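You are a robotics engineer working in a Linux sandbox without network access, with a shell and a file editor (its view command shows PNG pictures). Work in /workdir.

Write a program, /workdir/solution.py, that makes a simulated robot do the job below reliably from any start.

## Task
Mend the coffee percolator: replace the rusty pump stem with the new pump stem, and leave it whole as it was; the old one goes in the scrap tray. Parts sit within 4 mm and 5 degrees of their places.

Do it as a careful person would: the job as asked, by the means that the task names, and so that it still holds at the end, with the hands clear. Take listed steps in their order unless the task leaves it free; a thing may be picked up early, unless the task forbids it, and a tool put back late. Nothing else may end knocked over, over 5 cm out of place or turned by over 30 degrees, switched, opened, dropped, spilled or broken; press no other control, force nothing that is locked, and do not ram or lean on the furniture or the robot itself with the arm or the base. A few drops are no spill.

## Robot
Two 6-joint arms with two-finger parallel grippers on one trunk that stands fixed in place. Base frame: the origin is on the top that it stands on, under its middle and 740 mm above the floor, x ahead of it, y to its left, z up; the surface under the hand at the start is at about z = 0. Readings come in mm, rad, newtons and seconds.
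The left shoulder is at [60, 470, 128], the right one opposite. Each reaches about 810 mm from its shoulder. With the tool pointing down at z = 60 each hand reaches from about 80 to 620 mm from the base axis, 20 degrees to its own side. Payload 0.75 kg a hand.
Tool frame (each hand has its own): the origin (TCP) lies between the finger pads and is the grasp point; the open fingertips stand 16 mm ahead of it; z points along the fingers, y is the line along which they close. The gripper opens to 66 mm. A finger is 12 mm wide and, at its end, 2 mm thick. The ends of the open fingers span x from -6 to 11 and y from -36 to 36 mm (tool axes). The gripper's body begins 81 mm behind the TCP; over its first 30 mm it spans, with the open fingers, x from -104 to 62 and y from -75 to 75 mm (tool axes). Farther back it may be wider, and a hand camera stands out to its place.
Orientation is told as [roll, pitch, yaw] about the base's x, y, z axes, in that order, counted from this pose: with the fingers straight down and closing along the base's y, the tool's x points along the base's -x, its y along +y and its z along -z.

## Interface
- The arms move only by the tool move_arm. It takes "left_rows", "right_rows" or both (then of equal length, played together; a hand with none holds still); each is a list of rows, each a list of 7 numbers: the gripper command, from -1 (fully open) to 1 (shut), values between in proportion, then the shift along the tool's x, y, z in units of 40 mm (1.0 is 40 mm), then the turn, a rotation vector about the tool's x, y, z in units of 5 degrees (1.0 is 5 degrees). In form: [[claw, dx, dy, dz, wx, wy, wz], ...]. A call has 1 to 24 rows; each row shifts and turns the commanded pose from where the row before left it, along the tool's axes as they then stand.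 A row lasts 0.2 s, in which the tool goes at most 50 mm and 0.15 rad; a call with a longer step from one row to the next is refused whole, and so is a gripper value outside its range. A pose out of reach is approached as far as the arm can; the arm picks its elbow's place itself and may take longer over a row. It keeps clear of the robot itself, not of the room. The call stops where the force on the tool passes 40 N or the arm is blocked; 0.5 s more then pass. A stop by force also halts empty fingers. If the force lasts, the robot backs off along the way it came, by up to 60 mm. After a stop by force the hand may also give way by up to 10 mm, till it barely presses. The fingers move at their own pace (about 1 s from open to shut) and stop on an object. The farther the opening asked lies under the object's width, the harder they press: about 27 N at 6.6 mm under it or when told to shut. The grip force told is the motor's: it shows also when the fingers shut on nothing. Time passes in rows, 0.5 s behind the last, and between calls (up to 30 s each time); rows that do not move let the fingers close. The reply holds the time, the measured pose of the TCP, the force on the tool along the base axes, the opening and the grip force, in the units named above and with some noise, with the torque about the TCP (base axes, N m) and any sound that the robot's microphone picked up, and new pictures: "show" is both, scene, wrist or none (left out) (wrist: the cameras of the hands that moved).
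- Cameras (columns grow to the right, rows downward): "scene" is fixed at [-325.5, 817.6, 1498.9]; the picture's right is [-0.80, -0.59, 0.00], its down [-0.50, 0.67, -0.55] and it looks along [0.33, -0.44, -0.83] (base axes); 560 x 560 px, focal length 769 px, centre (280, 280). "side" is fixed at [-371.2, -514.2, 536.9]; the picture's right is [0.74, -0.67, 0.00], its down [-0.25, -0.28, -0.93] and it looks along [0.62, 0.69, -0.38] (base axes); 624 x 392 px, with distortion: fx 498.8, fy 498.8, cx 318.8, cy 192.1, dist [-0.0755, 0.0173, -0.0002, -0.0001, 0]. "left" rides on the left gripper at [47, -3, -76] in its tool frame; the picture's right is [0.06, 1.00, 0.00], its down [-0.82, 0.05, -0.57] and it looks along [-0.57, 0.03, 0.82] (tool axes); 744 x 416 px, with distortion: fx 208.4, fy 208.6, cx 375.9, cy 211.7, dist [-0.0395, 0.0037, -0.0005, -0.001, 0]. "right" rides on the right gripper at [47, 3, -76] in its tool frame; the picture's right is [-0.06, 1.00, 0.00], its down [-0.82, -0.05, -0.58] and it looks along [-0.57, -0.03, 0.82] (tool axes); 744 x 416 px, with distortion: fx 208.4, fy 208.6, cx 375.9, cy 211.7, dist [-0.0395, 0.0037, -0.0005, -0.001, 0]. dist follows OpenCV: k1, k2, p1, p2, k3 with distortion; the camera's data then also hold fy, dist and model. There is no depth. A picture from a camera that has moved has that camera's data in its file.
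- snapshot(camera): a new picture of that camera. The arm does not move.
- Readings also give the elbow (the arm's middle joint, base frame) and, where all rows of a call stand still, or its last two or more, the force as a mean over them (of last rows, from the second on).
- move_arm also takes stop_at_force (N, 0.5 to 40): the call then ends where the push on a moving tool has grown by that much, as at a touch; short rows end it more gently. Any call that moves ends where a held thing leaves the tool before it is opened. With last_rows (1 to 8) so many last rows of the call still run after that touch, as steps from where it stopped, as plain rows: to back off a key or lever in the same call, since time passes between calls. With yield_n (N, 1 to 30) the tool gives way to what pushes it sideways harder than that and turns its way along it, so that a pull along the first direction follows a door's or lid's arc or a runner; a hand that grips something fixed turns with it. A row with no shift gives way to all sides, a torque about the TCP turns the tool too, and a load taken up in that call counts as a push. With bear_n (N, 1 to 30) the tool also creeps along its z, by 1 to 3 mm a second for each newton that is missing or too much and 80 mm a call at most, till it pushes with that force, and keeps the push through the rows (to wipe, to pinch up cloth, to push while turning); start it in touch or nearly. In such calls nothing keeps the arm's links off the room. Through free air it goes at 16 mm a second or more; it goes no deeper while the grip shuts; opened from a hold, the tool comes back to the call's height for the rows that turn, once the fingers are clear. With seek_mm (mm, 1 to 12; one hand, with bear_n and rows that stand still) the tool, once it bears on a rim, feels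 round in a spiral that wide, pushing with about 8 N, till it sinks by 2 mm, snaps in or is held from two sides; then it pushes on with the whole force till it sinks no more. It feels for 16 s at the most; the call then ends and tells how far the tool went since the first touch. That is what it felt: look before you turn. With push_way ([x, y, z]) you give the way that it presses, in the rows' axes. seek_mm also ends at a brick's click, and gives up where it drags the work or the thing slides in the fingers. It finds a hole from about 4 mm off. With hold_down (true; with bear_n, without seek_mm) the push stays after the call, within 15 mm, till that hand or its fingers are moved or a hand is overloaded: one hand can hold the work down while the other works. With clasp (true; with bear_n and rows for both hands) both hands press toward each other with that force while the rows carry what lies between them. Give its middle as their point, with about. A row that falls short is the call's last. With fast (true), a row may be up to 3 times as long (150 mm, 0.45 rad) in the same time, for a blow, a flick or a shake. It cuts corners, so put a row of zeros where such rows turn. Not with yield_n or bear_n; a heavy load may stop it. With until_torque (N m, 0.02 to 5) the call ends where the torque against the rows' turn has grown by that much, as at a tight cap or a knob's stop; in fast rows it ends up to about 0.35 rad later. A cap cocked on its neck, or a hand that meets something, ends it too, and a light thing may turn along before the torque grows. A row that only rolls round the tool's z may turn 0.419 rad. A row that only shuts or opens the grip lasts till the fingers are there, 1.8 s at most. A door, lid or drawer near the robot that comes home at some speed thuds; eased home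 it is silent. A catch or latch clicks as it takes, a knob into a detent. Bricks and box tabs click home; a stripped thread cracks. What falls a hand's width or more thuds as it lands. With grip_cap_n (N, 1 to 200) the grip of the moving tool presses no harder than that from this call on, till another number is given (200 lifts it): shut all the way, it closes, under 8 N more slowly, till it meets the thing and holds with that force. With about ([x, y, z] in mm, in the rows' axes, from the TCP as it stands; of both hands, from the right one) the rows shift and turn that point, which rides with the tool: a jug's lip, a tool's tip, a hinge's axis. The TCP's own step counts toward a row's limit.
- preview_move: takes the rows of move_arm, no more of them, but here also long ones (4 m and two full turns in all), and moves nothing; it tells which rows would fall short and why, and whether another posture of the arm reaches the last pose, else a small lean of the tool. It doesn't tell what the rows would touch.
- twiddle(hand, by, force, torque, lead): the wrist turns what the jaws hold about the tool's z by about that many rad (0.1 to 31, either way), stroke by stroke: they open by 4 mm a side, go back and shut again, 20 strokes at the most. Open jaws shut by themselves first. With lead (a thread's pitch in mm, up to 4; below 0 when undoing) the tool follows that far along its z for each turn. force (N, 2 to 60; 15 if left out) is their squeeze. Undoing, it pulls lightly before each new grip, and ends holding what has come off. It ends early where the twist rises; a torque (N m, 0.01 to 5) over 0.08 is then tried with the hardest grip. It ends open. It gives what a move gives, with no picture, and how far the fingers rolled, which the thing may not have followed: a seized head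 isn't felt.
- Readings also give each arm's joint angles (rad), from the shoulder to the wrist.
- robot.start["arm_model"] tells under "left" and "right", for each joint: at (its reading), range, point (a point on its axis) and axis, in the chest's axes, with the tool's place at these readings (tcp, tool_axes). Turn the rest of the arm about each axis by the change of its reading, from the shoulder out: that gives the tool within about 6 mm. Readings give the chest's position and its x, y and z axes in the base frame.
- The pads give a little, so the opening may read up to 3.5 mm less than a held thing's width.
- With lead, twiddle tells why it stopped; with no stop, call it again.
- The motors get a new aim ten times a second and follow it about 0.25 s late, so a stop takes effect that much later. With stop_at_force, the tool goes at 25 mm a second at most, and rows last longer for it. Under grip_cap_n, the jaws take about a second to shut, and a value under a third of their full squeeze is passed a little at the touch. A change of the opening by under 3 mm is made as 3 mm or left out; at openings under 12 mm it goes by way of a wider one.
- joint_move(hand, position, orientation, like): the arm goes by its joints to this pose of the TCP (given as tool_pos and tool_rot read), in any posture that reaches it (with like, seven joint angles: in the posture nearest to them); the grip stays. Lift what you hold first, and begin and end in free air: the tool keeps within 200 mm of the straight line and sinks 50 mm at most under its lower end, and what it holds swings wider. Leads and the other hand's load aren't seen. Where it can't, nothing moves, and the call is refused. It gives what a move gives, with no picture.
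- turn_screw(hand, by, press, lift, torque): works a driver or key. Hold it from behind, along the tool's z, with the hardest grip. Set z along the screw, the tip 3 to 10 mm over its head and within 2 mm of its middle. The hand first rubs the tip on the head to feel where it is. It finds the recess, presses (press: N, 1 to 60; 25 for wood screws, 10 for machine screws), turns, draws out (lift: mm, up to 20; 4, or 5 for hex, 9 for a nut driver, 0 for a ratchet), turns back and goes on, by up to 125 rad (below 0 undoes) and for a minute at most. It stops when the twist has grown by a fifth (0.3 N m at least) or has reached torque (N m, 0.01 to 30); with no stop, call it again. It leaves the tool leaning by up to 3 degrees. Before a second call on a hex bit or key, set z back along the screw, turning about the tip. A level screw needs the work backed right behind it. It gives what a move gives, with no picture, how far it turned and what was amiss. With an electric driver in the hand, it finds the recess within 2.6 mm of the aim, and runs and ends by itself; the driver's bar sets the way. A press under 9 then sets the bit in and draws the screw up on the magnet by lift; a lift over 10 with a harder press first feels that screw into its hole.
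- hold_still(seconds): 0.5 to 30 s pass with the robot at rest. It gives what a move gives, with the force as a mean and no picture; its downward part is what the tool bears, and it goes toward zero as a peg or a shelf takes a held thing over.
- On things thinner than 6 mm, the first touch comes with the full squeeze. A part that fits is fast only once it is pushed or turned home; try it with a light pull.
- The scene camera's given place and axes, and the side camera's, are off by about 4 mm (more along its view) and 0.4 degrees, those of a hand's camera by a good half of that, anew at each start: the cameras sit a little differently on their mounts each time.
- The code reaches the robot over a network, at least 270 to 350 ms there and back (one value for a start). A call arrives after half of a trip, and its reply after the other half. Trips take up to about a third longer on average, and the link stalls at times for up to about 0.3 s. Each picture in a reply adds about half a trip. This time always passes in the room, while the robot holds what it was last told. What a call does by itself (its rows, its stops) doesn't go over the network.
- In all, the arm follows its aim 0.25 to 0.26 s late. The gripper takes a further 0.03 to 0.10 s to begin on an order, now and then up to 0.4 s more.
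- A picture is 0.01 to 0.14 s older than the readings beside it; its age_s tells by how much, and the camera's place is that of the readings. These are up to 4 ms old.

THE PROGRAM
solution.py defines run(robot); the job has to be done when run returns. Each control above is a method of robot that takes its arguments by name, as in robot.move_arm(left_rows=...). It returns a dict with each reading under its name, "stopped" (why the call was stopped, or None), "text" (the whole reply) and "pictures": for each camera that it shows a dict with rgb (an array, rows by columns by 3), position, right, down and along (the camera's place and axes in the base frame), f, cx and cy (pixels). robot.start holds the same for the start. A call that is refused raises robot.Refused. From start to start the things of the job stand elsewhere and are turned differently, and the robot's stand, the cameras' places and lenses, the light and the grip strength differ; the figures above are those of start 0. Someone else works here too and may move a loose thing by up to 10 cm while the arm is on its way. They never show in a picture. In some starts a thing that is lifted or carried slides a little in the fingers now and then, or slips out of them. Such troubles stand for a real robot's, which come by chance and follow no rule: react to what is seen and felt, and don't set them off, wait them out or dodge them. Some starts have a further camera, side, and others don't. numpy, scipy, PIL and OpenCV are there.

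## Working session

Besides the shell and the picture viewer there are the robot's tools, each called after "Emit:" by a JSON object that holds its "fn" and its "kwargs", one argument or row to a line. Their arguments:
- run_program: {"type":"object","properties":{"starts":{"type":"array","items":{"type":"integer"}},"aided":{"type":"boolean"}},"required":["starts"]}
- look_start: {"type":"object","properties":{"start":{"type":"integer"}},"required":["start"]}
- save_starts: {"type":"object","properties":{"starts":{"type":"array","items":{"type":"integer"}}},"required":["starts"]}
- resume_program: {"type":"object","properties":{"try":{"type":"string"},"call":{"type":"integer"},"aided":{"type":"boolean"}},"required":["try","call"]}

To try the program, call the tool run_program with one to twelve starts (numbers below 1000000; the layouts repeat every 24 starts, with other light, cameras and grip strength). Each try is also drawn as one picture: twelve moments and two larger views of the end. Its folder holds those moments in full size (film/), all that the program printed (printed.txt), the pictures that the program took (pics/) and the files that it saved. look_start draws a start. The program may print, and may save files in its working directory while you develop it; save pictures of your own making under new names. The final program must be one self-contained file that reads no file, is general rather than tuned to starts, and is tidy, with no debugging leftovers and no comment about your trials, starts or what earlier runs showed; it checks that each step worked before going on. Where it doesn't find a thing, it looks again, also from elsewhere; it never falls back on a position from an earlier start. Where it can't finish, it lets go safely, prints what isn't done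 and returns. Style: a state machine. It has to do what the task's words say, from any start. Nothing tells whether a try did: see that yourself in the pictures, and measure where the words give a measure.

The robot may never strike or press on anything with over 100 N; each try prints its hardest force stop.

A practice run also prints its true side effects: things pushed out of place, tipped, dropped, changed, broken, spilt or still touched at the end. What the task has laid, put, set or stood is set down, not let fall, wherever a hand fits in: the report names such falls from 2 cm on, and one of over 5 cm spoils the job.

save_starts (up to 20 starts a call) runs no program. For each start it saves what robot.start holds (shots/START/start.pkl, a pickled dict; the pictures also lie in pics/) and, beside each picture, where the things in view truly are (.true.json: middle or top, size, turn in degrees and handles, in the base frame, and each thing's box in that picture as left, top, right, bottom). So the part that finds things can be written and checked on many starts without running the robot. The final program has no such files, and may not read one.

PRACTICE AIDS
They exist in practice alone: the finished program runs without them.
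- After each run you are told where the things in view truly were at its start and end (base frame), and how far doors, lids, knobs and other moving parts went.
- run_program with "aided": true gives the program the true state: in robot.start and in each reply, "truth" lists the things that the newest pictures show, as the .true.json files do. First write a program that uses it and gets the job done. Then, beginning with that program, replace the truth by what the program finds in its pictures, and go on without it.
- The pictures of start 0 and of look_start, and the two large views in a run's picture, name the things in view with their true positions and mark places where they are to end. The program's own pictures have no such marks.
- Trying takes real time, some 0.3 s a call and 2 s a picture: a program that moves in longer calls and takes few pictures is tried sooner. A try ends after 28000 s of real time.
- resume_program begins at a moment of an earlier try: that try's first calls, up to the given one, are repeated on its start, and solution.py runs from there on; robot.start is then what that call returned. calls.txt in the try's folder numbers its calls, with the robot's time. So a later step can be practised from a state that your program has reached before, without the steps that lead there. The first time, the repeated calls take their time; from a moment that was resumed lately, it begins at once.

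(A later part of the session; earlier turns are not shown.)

View /workdir/pics/scenes0.png

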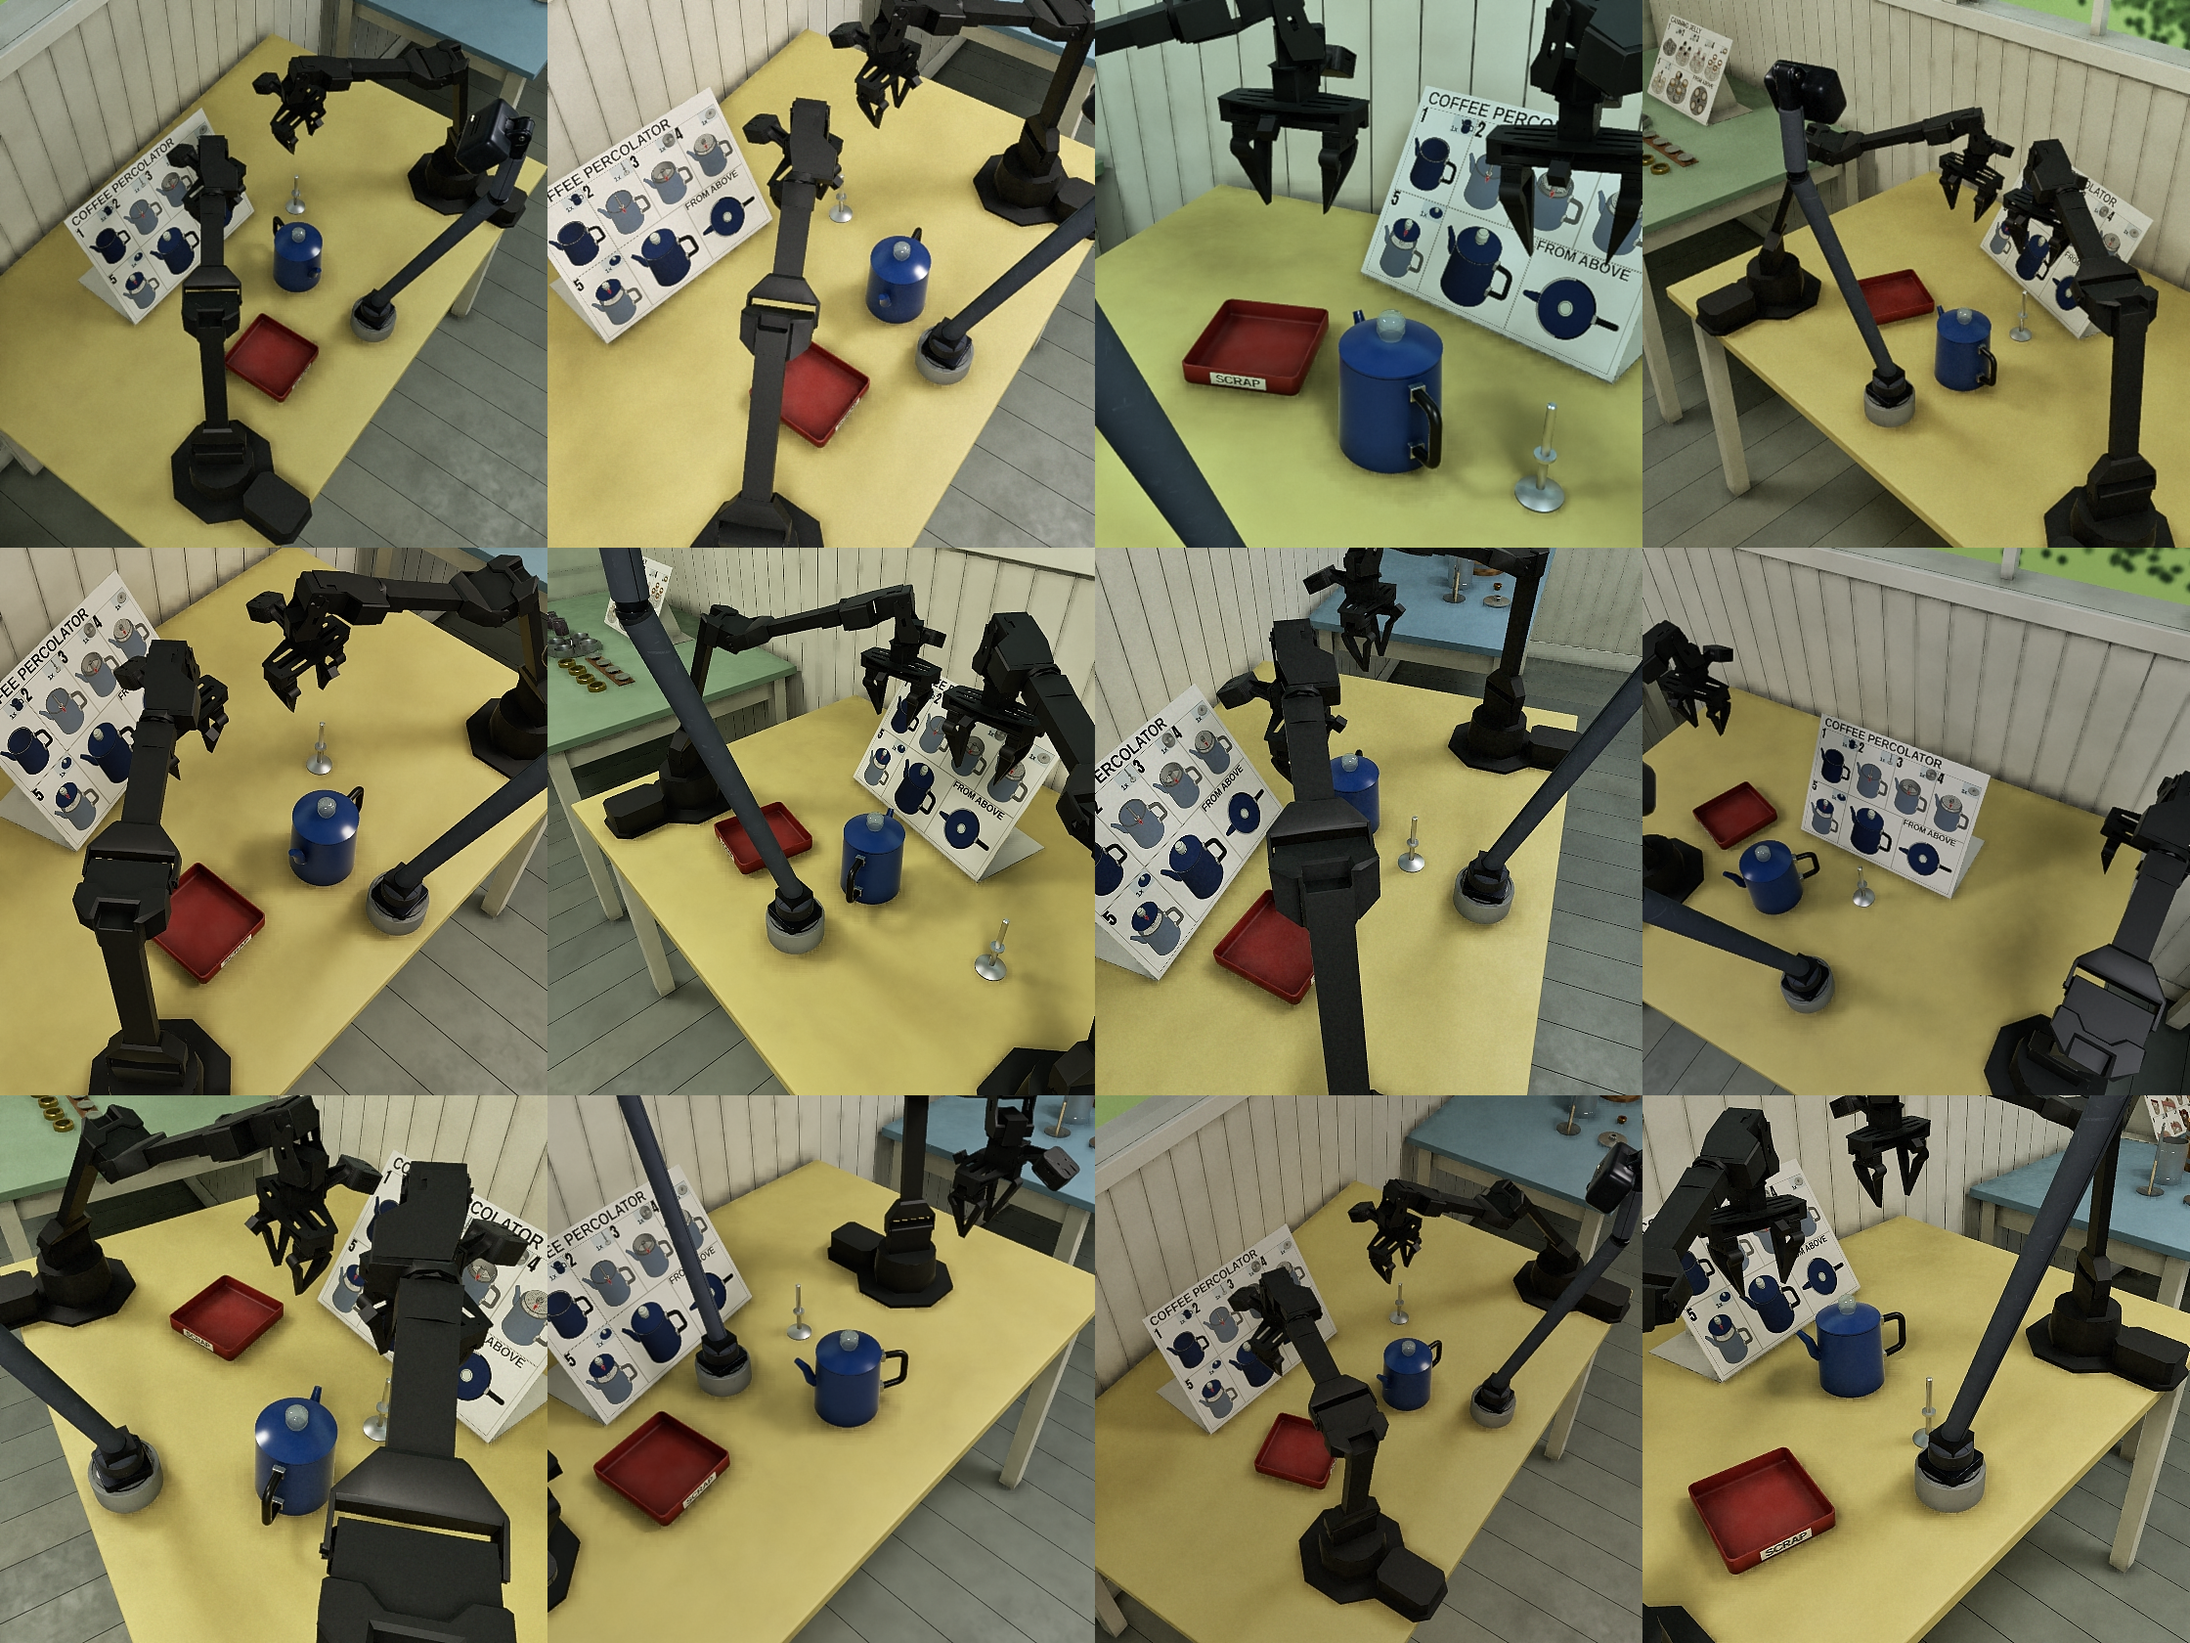

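View /workdir/pics/scenes1.png

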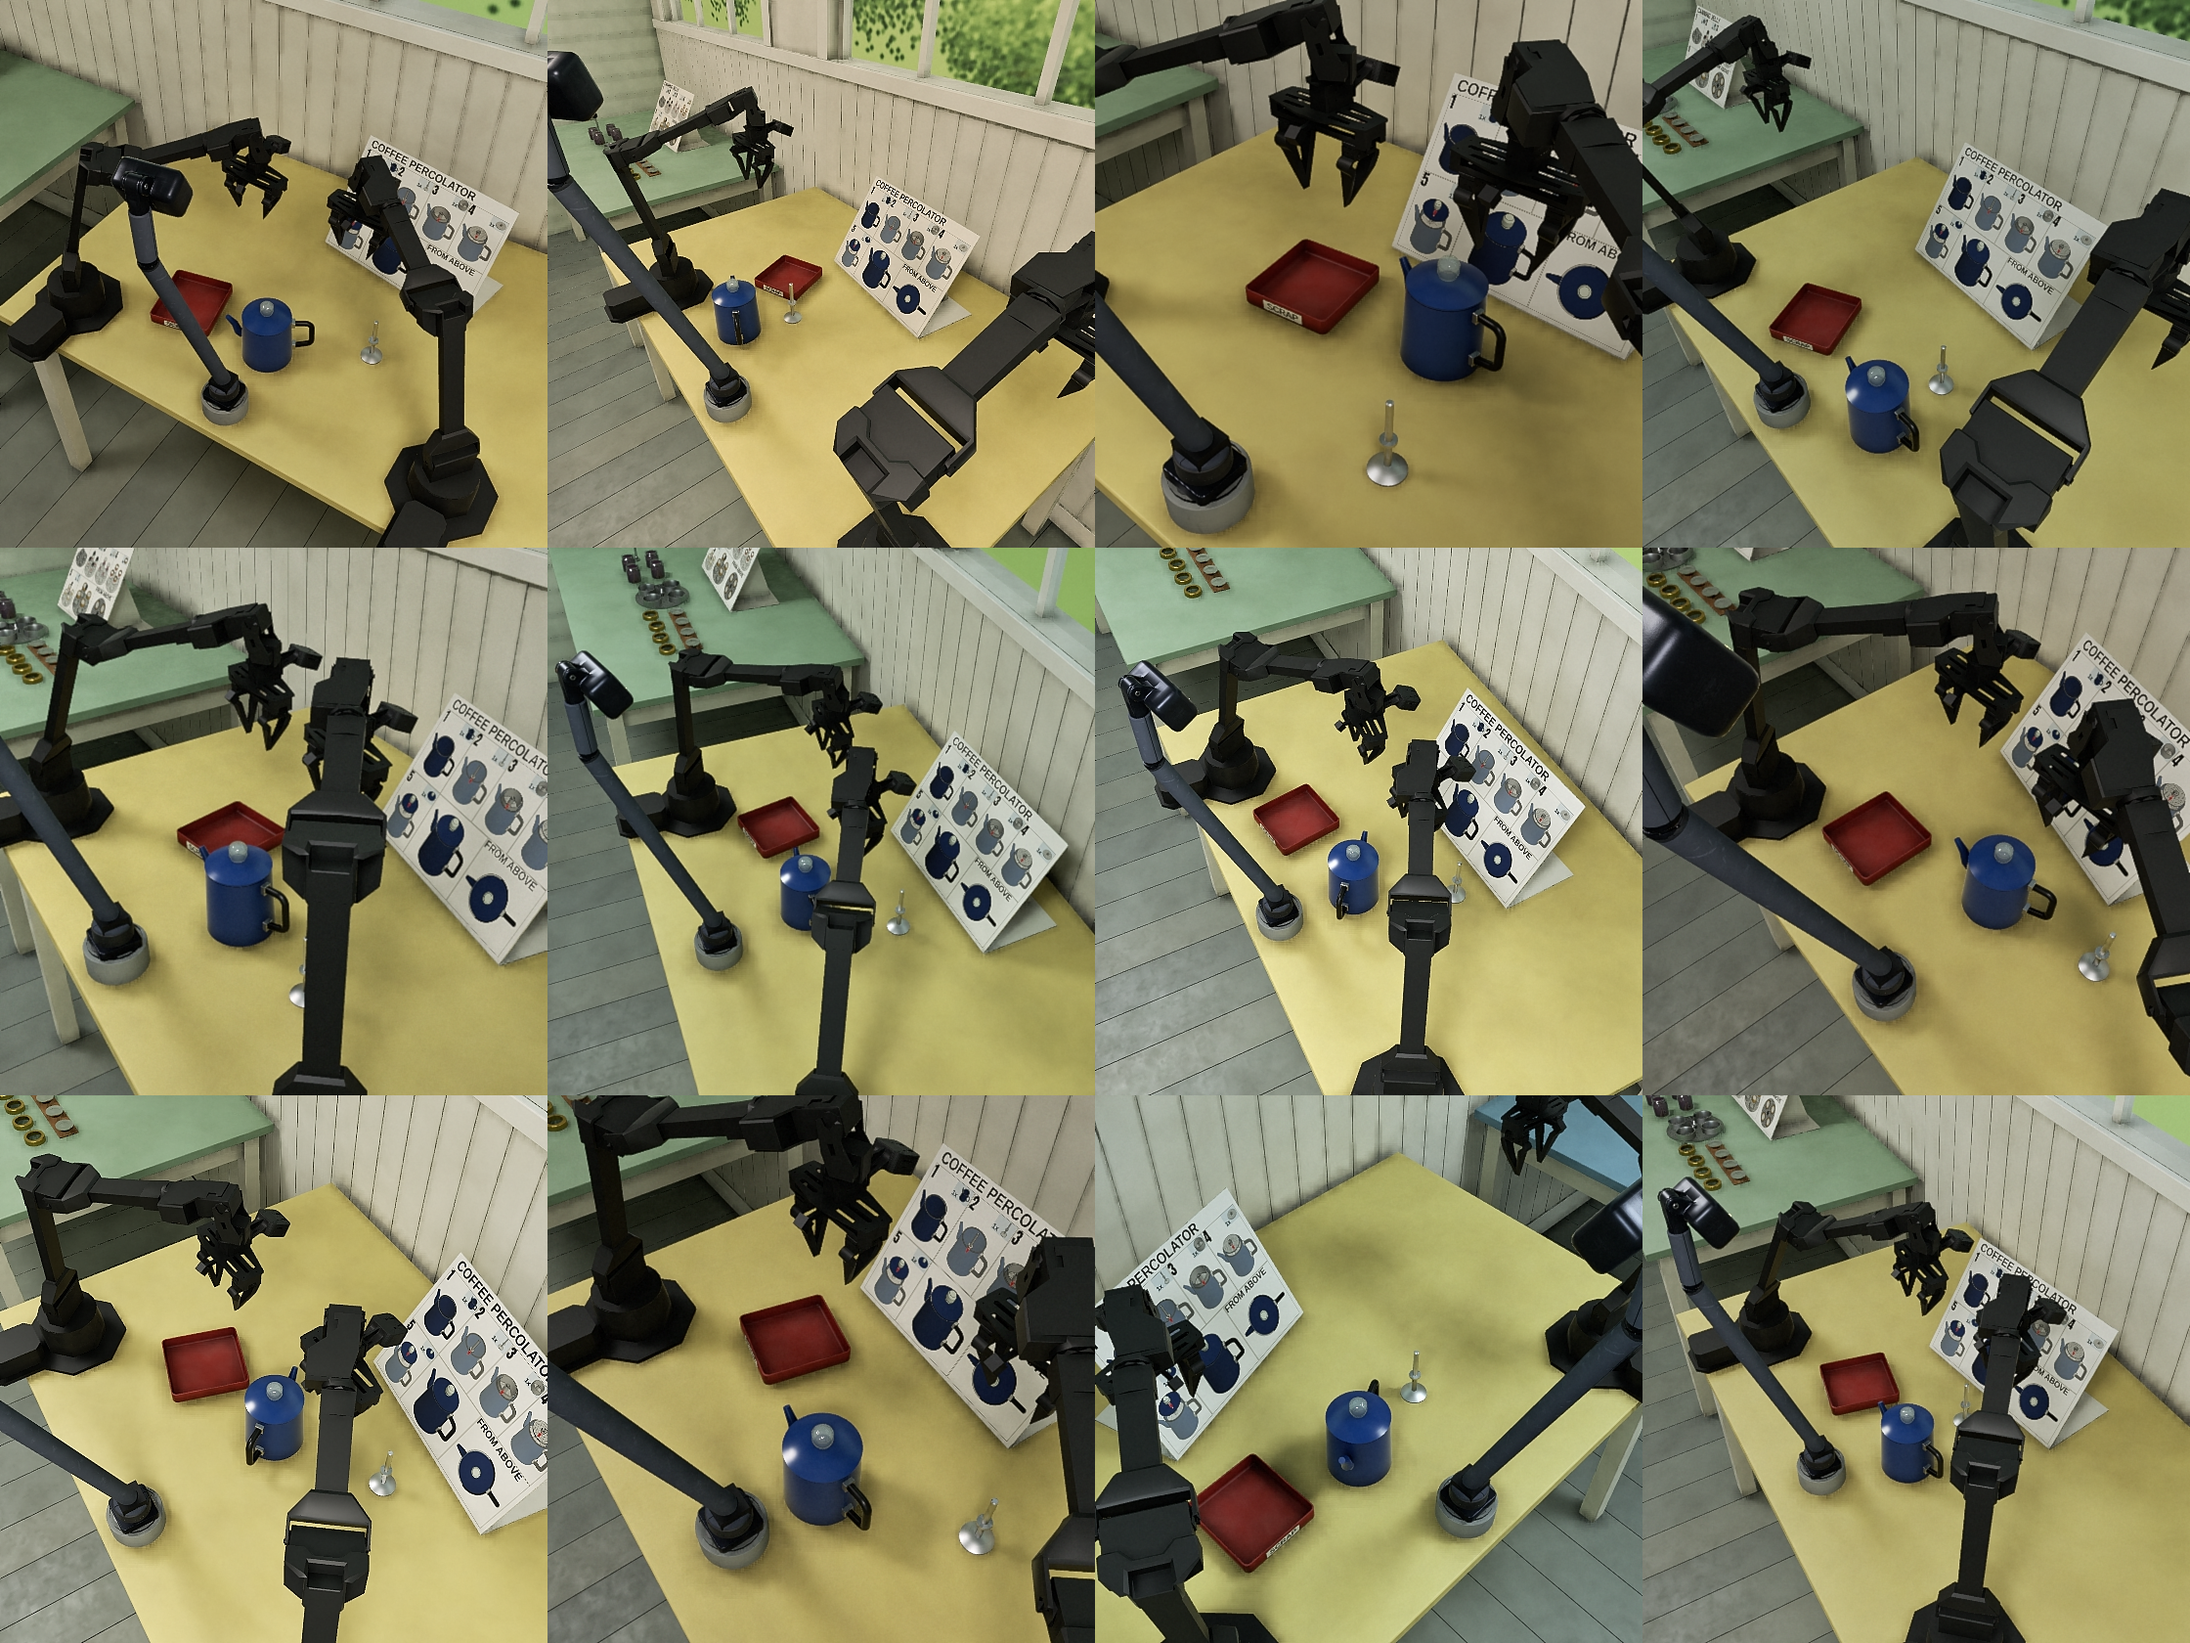

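```bash
cd /workdir; python3 -c "
from PIL import Image
a=Image.open('shots/1/pics/000_scene.png').crop((0,70,250,340)).resize((1000,1080),Image.LANCZOS)
b=Image.open('shots/2/pics/000_scene.png').crop((230,80,560,540)).resize((775,1080),Image.LANCZOS)
W=Image.new('RGB',(1775,1080));W.paste(a,(0,0));W.paste(b,(1000,0));W.save('pics/leaf.png')
"; python3 -c "
import json,pickle
for s in range(24):
    d=pickle.load(open(f'/workdir/shots/{s}/start.pkl','rb'))
    print(s, [(c,p['position'].tolist(),p['f'],p['rgb'].shape) for c,p in d['pictures'].items() if c in('scene','side')], d['pictures']['left']['f'],d['pictures']['left']['cx'])
"
```

```text
0 [('scene', [-325.5, 817.6, 1498.9], 769.3, (560, 560, 3)), ('side', [-371.2, -514.2, 536.9], 498.8, (392, 624, 3))] 208.4 375.9
1 [('scene', [-195.4, 661.9, 1163.8], 743.8, (560, 560, 3)), ('side', [-460.5, -500.4, 405.6], 498.8, (392, 624, 3))] 208.4 375.9
2 [('scene', [-290.1, -239.7, 576.0], 769.3, (560, 560, 3)), ('side', [-772.9, -937.3, 562.6], 498.8, (392, 624, 3))] 208.4 375.9
3 [('scene', [-690.9, -804.7, 1061.0], 769.3, (560, 560, 3)), ('side', [-294.0, -473.2, 389.7], 498.8, (392, 624, 3))] 208.4 375.9
4 [('scene', [-273.2, 579.0, 1122.1], 769.3, (560, 560, 3)), ('side', [-84.5, -998.4, 621.9], 498.8, (392, 624, 3))] 208.4 375.9
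5 [('scene', [-336.5, -468.0, 710.5], 525.2, (560, 560, 3)), ('side', [-406.8, 995.5, 598.3], 498.8, (392, 624, 3))] 208.4 375.9
6 [('scene', [-13.8, 627.3, 767.2], 554.7, (560, 560, 3)), ('side', [-230.9, -693.8, 368.9], 498.8, (392, 624, 3))] 208.4 375.9
7 [('scene', [-266.0, -367.0, 1005.7], 523.7, (560, 560, 3)), ('side', [-380.4, -789.3, 366.5], 498.8, (392, 624, 3))] 208.4 375.9
8 [('scene', [-26.7, -503.8, 741.6], 596.4, (560, 560, 3)), ('side', [-423.8, 525.6, 368.9], 498.8, (392, 624, 3))] 208.4 375.9
9 [('scene', [668.4, -468.4, 805.4], 628.1, (560, 560, 3)), ('side', [290.3, 736.6, 443.9], 498.8, (392, 624, 3))] 208.4 375.9
10 [('scene', [-364.9, 1045.0, 1357.4], 769.3, (560, 560, 3)), ('side', [-399.6, -396.5, 418.6], 498.8, (392, 624, 3))] 208.4 375.9
11 [('scene', [-418.7, 528.7, 670.2], 659.5, (560, 560, 3)), ('side', [-824.3, 1159.0, 881.5], 498.8, (392, 624, 3))] 208.4 375.9
12 [('scene', [-735.3, -572.0, 1355.9], 769.3, (560, 560, 3)), ('side', [207.4, 873.0, 352.0], 498.8, (392, 624, 3))] 208.4 375.9
13 [('scene', [-201.5, -622.1, 802.7], 445.4, (560, 560, 3)), ('side', [-470.5, 1368.4, 843.8], 498.8, (392, 624, 3))] 208.4 375.9
14 [('scene', [-284.8, -459.0, 717.3], 742.2, (560, 560, 3)), ('side', [-34.4, -1094.6, 613.4], 498.8, (392, 624, 3))] 208.4 375.9
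15 [('scene', [-172.1, -589.7, 845.4], 518.8, (560, 560, 3)), ('side', [-809.8, -803.1, 409.1], 498.8, (392, 624, 3))] 208.4 375.9
16 [('scene', [-235.5, -872.4, 849.0], 769.3, (560, 560, 3)), ('side', [-197.6, 1060.8, 545.8], 498.8, (392, 624, 3))] 208.4 375.9
17 [('scene', [-152.5, -1009.4, 1287.7], 769.3, (560, 560, 3)), ('side', [-215.4, -561.1, 477.8], 498.8, (392, 624, 3))] 208.4 375.9
18 [('scene', [-226.7, -872.4, 1404.9], 769.3, (560, 560, 3)), ('side', [-415.5, 678.5, 379.4], 467.1, (392, 624, 3))] 208.4 375.9
19 [('scene', [-169.2, -301.7, 872.5], 567.1, (560, 560, 3)), ('side', [-312.3, -594.2, 355.5], 498.8, (392, 624, 3))] 208.4 375.9
20 [('scene', [-65.0, -589.8, 1183.6], 721.3, (560, 560, 3)), ('side', [-312.5, -483.3, 547.2], 498.8, (392, 624, 3))] 208.4 375.9
21 [('scene', [-110.6, -366.6, 845.1], 633.7, (560, 560, 3)), ('side', [-598.5, -726.6, 608.4], 498.8, (392, 624, 3))] 208.4 375.9
22 [('scene', [-350.8, 558.8, 1118.0], 769.3, (560, 560, 3)), ('side', [-396.4, 534.9, 435.3], 492.6, (392, 624, 3))] 208.4 375.9
23 [('scene', [-301.7, -949.4, 1275.6], 769.3, (560, 560, 3)), ('side', [114.1, -710.0, 419.5], 498.8, (392, 624, 3))] 208.4 375.9
```

View /workdir/pics/leaf.png

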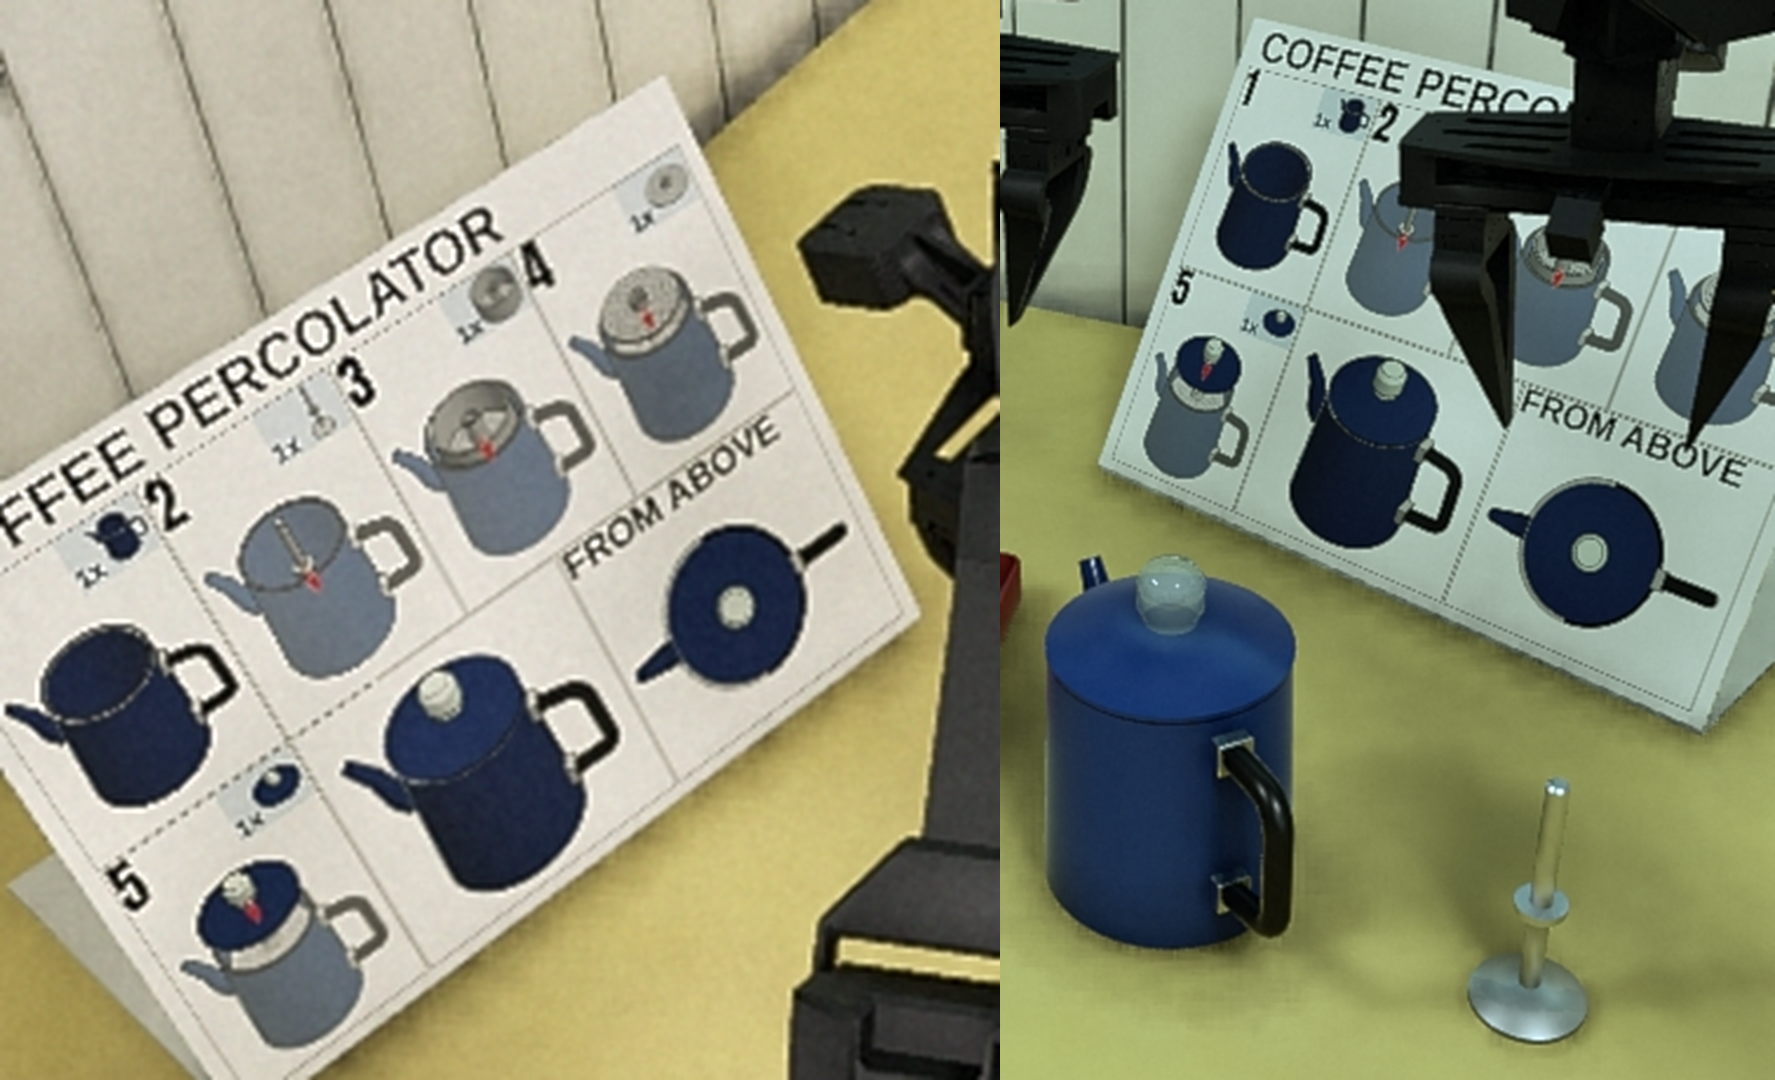

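```bash
mkdir -p /workdir/dev && cd /workdir && cat > dev/base.py <<'EOF'
import pickle
import numpy as np
from scipy.spatial.transform import Rotation as Rot

R0 = np.diag([-1.0, 1.0, -1.0])
def rot_of(rpy): return Rot.from_euler('xyz', rpy).as_matrix() @ R0
def down(yaw_deg=0, pitch_deg=0, roll_deg=0): return rot_of(np.radians([roll_deg, pitch_deg, yaw_deg]))

class Dev:
    def __init__(s, robot):
        s.r = robot; s.last = robot.start; s.n = 0; s.log=[]
        s.cmd = {h: s.pose(h) for h in ('left', 'right')}
        s.claw = {h: -1.0 if s.last[h+'_grip_width']>60 else 1.0 for h in ('left', 'right')}
    def pose(s, h): return np.array(s.last[h+'_tool_pos'], float), rot_of(s.last[h+'_tool_rot'])
    def rows(s, p0, R0_, p1, R1, claw, step=30., astep=0.12, hold=0):
        rv = Rot.from_matrix(R0_.T @ R1).as_rotvec()
        n = int(max(1, np.ceil(np.linalg.norm(p1-p0)/step), np.ceil(np.linalg.norm(rv)/astep)))
        out = []; R = R0_
        for i in range(n):
            d = R.T @ (p1-p0)/n/40
            out.append([claw, *map(float,d), *map(float,np.degrees(rv/n)/5)])
            R = R @ Rot.from_rotvec(rv/n).as_matrix()
        return out + [[claw,0,0,0,0,0,0]]*hold
    def go(s, h, p, R=None, claw=None, step=30., hold=0, show='none', **kw):
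        p = np.array(p, float); p0, Rc = s.cmd[h]
        R = Rc if R is None else R
        if claw is not None: s.claw[h] = claw
        rows = s.rows(p0, Rc, p, R, s.claw[h], step, hold=hold)
        for i in range(0, len(rows), 24):
            s.last = s.r.move_arm(**{h+'_rows': rows[i:i+24]}, show=show if i+24>=len(rows) else 'none', **kw)
            if s.last['stopped']: break
        s.cmd[h] = (p, R)
        q, Q = s.pose(h)
        print(h, 't', s.last['time'], 'cmd', p.round(1), 'err', (q-p).round(1), 'rerr', np.degrees(Rot.from_matrix(Q@R.T).as_rotvec()).round(1), 'F', s.last[h+'_wrist_force'], 'w', s.last[h+'_grip_width'], s.last[h+'_grip_force'], s.last['stopped'])
        return s.last
    def snap(s, cam, tag):
        o = s.r.snapshot(camera=cam)
        pickle.dump(o, open(f'snap_{s.n:02d}_{tag}.pkl', 'wb')); s.n += 1
        return o
def true(o, name):
    t = o['truth']
    t = t['things'] if isinstance(t, dict) else t
    for x in t:
        if x['name'] == name: return x
EOF
cat > dev/e1.py <<'EOF'
def run(robot):
    d = Dev(robot)
    print(robot.start['truth'])
    lid = np.array(true(robot.start, 'percolator lid')['centre'])
    d.go('left', [300, 350, 300])
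    print(d.last['text'])
    for k in range(3):
        d.go('right', d.cmd['right'][0], hold=1)
    d.go('right', [lid[0], lid[1], 300])
    d.go('right', [lid[0], lid[1], 300], hold=2)
    o = d.snap('right', 'a'); print(o['text']); print(o.keys()); print(o['truth'])
    d.go('right', [lid[0], lid[1], 240])
    d.snap('right', 'b')
    d.go('right', [lid[0], lid[1], 200])
    d.snap('right', 'c')
    d.snap('side', 'side')
    d.go('right', [lid[0]+2, lid[1], 200])
    d.go('right', [lid[0]+4, lid[1], 200])
    d.go('right', [lid[0]+6, lid[1], 200])
    d.go('right', [lid[0]+8, lid[1], 200])
    d.go('right', [lid[0]+6, lid[1], 200])
    d.go('right', [lid[0]+4, lid[1], 200])
    d.go('right', [lid[0]+2, lid[1], 200])
    d.go('right', [lid[0]+0, lid[1], 200])
    d.go('right', [lid[0]-2, lid[1], 200])
    d.go('right', [lid[0]-4, lid[1], 200])
    d.snap('right', 'd')
EOF
cat dev/base.py dev/e1.py > solution.py
```

```text
(no output)
```

Emit:
{"fn": "run_program", "kwargs": {
  "starts": [0],
  "aided": true
}}

```text
start 0: the program ran to its end; ended at 25 s after 23 calls; force stops 0; side effects: none; picture: runs/003_start0/film.png
truly, at the start (base frame, mm): percolator pot middle [225.0, -14.0, 63.0], turned -22.0 degrees; pump stem middle [336.0, -171.0, 59.0], turned 172.0 degrees; percolator lid middle [218.0, -11.0, 143.0], turned -22.0 degrees; perc scrap top [129.0, 211.0, 4.0], turned -89.0 degrees; leaflet middle [515.0, 109.0, 133.0], turned -93.0 degrees; scrap tray middle [129.0, 211.0, 15.0], turned -89.0 degrees
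truly, at the end (base frame, mm): percolator pot middle [225.0, -14.0, 63.0], turned -22.0 degrees; pump stem middle [336.0, -171.0, 59.0], turned 172.0 degrees; percolator lid middle [218.0, -11.0, 143.0], turned -22.0 degrees; perc scrap top [129.0, 211.0, 4.0], turned -89.0 degrees; scrap tray middle [129.0, 211.0, 15.0], turned -89.0 degrees; leaflet middle [515.0, 109.0, 133.0], turned -93.0 degrees
.5, -3.0, -1.5] w 65.9 0.1 None
right t 8.0 cmd [218. -11. 300.] err [10.5 -6.4 -1.5] rerr [ 1.6 -0.9  0.2] F [-3.6, -9.1, -10.8] w 65.9 0.0 None
right t 9.4 cmd [218. -11. 300.] err [10.7 -6.1 -1.1] rerr [ 1.8 -1.   0.2] F [-2.8, -6.8, -9.5] w 65.9 0.0 None
taken
dict_keys(['stopped', 'text', 'taken', 'truth', 'pictures'])
[{'name': 'percolator pot', 'centre': [225.0, -14.0, 63.0], 'size': [199.0, 116.0, 125.0], 'yaw': -22.0, 'tilt': 0, 'foot_top_z': [0.0, 125.0]}, {'name': 'pump stem', 'centre': [336.0, -171.0, 59.0], 'size': [50.0, 50.0, 118.0], 'yaw': 172.0, 'tilt': 0, 'foot_top_z': [0.0, 118.0]}, {'name': 'percolator lid', 'centre': [218.0, -11.0, 143.0], 'size': [109.0, 109.0, 49.0], 'yaw': -22.0, 'tilt': 0, 'foot_top_z': [118.0, 167.0]}, {'name': 'perc scrap', 'top': [129.0, 211.0, 4.0], 'size': [144.0, 154.0], 'yaw': -89.0}, {'name': 'scrap tray', 'centre': [129.0, 211.0, 15.0], 'size': [150.0, 160.0, 30.0], 'yaw': -89.0, 'tilt': 0, 'foot_top_z': [0.0, 30.0]}, {'name': 'leaflet', 'centre': [515.0, 109.0, 133.0], 'size': [420.0, 193.0, 265.0], 'yaw': -93.0, 'tilt': 0, 'foot_top_z': [0.0, 265.0]}]
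right t 11.1 cmd [218. -11. 240.] err [  9.3 -10.3 -11.8] rerr [-1.3  0.2  0.2] F [7.6, 22.4, 7.3] w 65.9 0.0 None
right t 12.8 cmd [218. -11. 200.] err [  8.8 -11.1 -11.4] rerr [-1.4  0.2  0.2] F [7.0, 20.2, 4.5] w 65.9 0.1 None
right t 14.8 cmd [220. -11. 200.] err [  9.  -11.7 -11.1] rerr [-1.1  0.1 -0. ] F [5.4, 14.8, 3.9] w 65.9 0.1 None
right t 15.8 cmd [222. -11. 200.] err [  8.  -12.1 -11. ] rerr [-1.1  0.1 -0. ] F [1.7, 3.9, -2.2] w 65.9 0.1 None
right t 16.9 cmd [224. -11. 200.] err [  7.  -12.4 -10.9] rerr [-1.1  0.1  0.1] F [0.7, 2.0, -1.4] w 65.9 0.0 None
right t 17.9 cmd [226. -11. 200.] err [  6.7 -12.3  -9. ] rerr [-0.7 -0.   0.1] F [-1.1, -0.6, -1.9] w 65.9 0.1 None
right t 18.9 cmd [224. -11. 200.] err [  8.8 -12.3  -8.8] rerr [-0.7 -0.   0.1] F [0.5, 1.1, -1.3] w 65.9 0.1 None
right t 19.9 cmd [222. -11. 200.] err [  9.6 -11.7  -8.7] rerr [-0.7 -0.   0.1] F [1.0, 2.8, -0.5] w 65.9 0.0 None
right t 21.0 cmd [220. -11. 200.] err [  9.8 -11.1  -8.7] rerr [-0.7 -0.   0.1] F [5.1, 12.5, 3.3] w 65.9 0.0 None
right t 22.0 cmd [218. -11. 200.] err [ 11.2 -11.4 -10. ] rerr [-1. -0. -0.] F [6.9, 18.2, 5.4] w 65.9 0.0 None
right t 23.0 cmd [216. -11. 200.] err [ 10.9 -11.4 -11.9] rerr [-1.1  0.1 -0. ] F [8.1, 19.7, 4.6] w 65.9 0.1 None
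right t 24.1 cmd [214. -11. 200.] err [ 10.7 -11.5 -12.1] rerr [-1.1  0.1 -0. ] F [7.8, 19.8, 5.3] w 65.9 0.1 None
```

```bash
cd /workdir; ls -R runs/003_start0 | head -50; cut -c1-220 runs/003_start0/printed.txt | head -30; cat runs/003_start0/calls.txt | cut -c1-200 | head -8
```

```text
runs/003_start0:
calls.txt
film
film.png
pics
printed.txt
snap_00_a.pkl
snap_01_b.pkl
snap_02_c.pkl
snap_03_side.pkl
snap_04_d.pkl
solution.py

runs/003_start0/film:
00_0s.png
01_0s.png
02_6s.png
03_6s.png
04_11s.png
05_11s.png
06_17s.png
07_17s.png
08_22s.png
09_22s.png
10_25s.png
11_25s.png

runs/003_start0/pics:
000_left.json
000_left.png
000_right.json
000_right.png
000_scene.json
000_scene.png
000_side.json
000_side.png
008_right.json
008_right.png
011_right.json
011_right.png
013_right.json
013_right.png
014_side.json
014_side.png
027_right.json
027_right.png
[{'name': 'percolator pot', 'centre': [225.0, -14.0, 63.0], 'size': [199.0, 116.0, 125.0], 'yaw': -22.0, 'tilt': 0, 'foot_top_z': [0.0, 125.0]}, {'name': 'pump stem', 'centre': [336.0, -171.0, 59.0], 'size': [50.0, 50.0,
left t 2.3 cmd [300. 350. 300.] err [ 3.3 -1.2 -1.6] rerr [-0.4  0.   0.1] F [8.4, -4.9, 6.2] w 65.9 0.1 None
time: 2.3
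left_tool_pos: [303.3, 348.8, 298.4]
left_tool_rot: [0.007, 0.01, -0.004]
left_wrist_force: [8.4, -4.9, 6.2]
left_wrist_torque: [-0.08, -0.38, 0.05]
left_grip_width: 65.9
left_grip_force: 0.1
left_joint angles: [0.463, -0.257, 0.0, 1.609, -0.002, 1.803, 0.459]
left_elbow: [42.9, 478.0, 433.2]
right_tool_pos: [317.7, -152.3, 267.9]
right_tool_rot: [-0.009, 0.012, 0.007]
right_wrist_force: [-2.2, -4.1, -3.1]
right_wrist_torque: [-0.01, -0.06, 0.01]
right_grip_width: 65.9
right_grip_force: 0.0
right_joint angles: [0.887, 0.199, 0.0, 1.18, 0.005, 1.778, 0.881]
right_elbow: [134.1, -379.1, 409.9]
left joints allow a turn about the tool's z of: [3.491, -2.443]
chest position: [0.1, -0.1, 128.2]
chest axes: [[1.0, 0.0, 0.0], [0.0, 1.0, 0.0], [0.0, 0.0, 1.0]]
right t 3.5 cmd [ 318.1 -152.6  267.8] err [-0.3  0.3  0.2] rerr [0.1 0.1 0.1] F [-2.0, -3.2, -2.7] w 65.9 0.0 None
right t 4.8 cmd [ 318.1 -152.6  267.8] err [-0.3  0.4  0.2] rerr [ 0.1  0.1 -0.1] F [-2.8, -3.4, -1.6] w 65.9 0.0 None
right t 6.0 cmd [ 318.1 -152.6  267.8] err [-0.3  0.4  0.2] rerr [ 0.1  0.1 -0.1] F [-2.5, -3.0, -1.5] w 65.9 0.1 None
right t 8.0 cmd [218. -11. 300.] err [10.5 -6.4 -1.5] rerr [ 1.6 -0.9  0.2] F [-3.6, -9.1, -10.8] w 65.9 0.0 None
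right t 9.4 cmd [218. -11. 300.] err [10.7 -6.1 -1.1] rerr [ 1.8 -1.   0.2] F [-2.8, -6.8, -9.5] w 65.9 0.0 None
taken
dict_keys(['stopped', 'text', 'taken', 'truth', 'pictures'])
[{'name': 'percolator pot', 'centre': [225.0, -14.0, 63.0], 'size': [199.0, 116.0, 125.0], 'yaw': -22.0, 'tilt': 0, 'foot_top_z': [0.0, 125.0]}, {'name': 'pump stem', 'centre': [336.0, -171.0, 59.0], 'size': [50.0, 50.0,
1 2.3 s move_arm
2 3.5 s move_arm
3 4.8 s move_arm
4 6.0 s move_arm
5 8.0 s move_arm
6 9.4 s move_arm
7 9.7 s snapshot
8 11.1 s move_arm
```

```bash
cd /workdir; cat > dev/sheet.py <<'EOF'
import sys
from PIL import Image, ImageDraw
def sheet(files, out, cols=2, scale=1.0, crop=None):
    ims=[Image.open(f).convert('RGB') for f in files]
    if crop: ims=[i.crop(crop) for i in ims]
    ims=[i.resize((int(i.width*scale),int(i.height*scale)),Image.LANCZOS) for i in ims]
    w=max(i.width for i in ims);h=max(i.height for i in ims)
    W=Image.new('RGB',(w*cols,h*((len(ims)+cols-1)//cols)))
    for k,(i,f) in enumerate(zip(ims,files)):
        W.paste(i,(w*(k%cols),h*(k//cols)))
        ImageDraw.Draw(W).text((w*(k%cols)+3,h*(k//cols)+3),f.split('/')[-1],fill=(255,0,255))
    W.save(out)
if __name__=='__main__':
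    import argparse
    a=argparse.ArgumentParser();a.add_argument('files',nargs='+');a.add_argument('-o',default='/workdir/pics/s.png');a.add_argument('-c',type=int,default=2);a.add_argument('-s',type=float,default=1.0);a.add_argument('--crop')
    a=a.parse_args()
    sheet(a.files,a.o,a.c,a.s,tuple(map(int,a.crop.split(','))) if a.crop else None)
EOF
python3 dev/sheet.py runs/003_start0/pics/0{08,11,13}_right.png runs/003_start0/pics/014_side.png
```

```text
(no output)
```

View /workdir/pics/s.png

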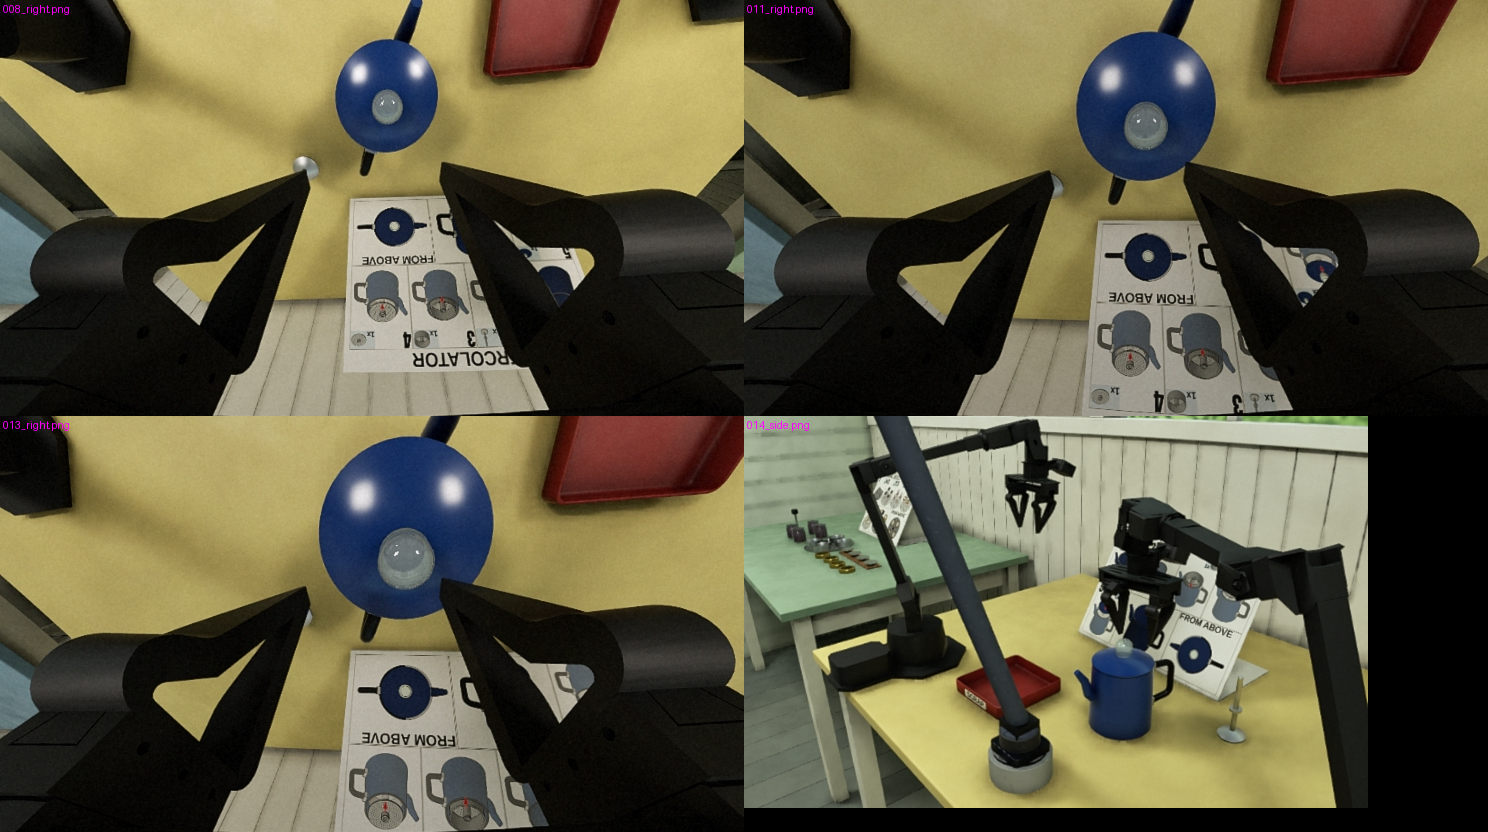

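```bash
cd /workdir && cat > dev/e2.py <<'EOF'
def run(robot):
    d = Dev(robot)
    h='right'
    L=[]
    def go(p,R=None,**k):
        o=d.go(h,p,R,**k); L.append((d.cmd[h],{a:b for a,b in o.items() if a!='pictures'}))
    d.go('left', [300, 350, 300])
    R=down(70)
    P=np.array([200,-100,230.])
    go(P,R); go(P,hold=2)
    print('tangential')
    t=np.array([0.94,-0.34,0]); r=np.array([0.34,0.94,0]); z=np.array([0,0,1.])
    for ax,nm in ((t,'t'),(r,'r'),(z,'z')):
        print(nm)
        for k in [2,4,6,8,10,12,10,8,6,4,2,0]:
            go(P+k*ax)
    print('big')
    for ax in (t,r,z):
        go(P+40*ax); go(P); go(P-40*ax); go(P)
    print('wait')
    o=robot.hold_still(seconds=3); print(o['right_tool_pos'],o['right_wrist_force'])
    print(robot.preview_move(right_rows=[[-1,-5,0,0,0,0,0]]))
    print(robot.preview_move(right_rows=[[-1,-1,0,0,0,0,0]]))
    pickle.dump(L,open('log.pkl','wb'))
EOF
cat dev/base.py dev/e2.py > solution.py
```

```text
(no output)
```

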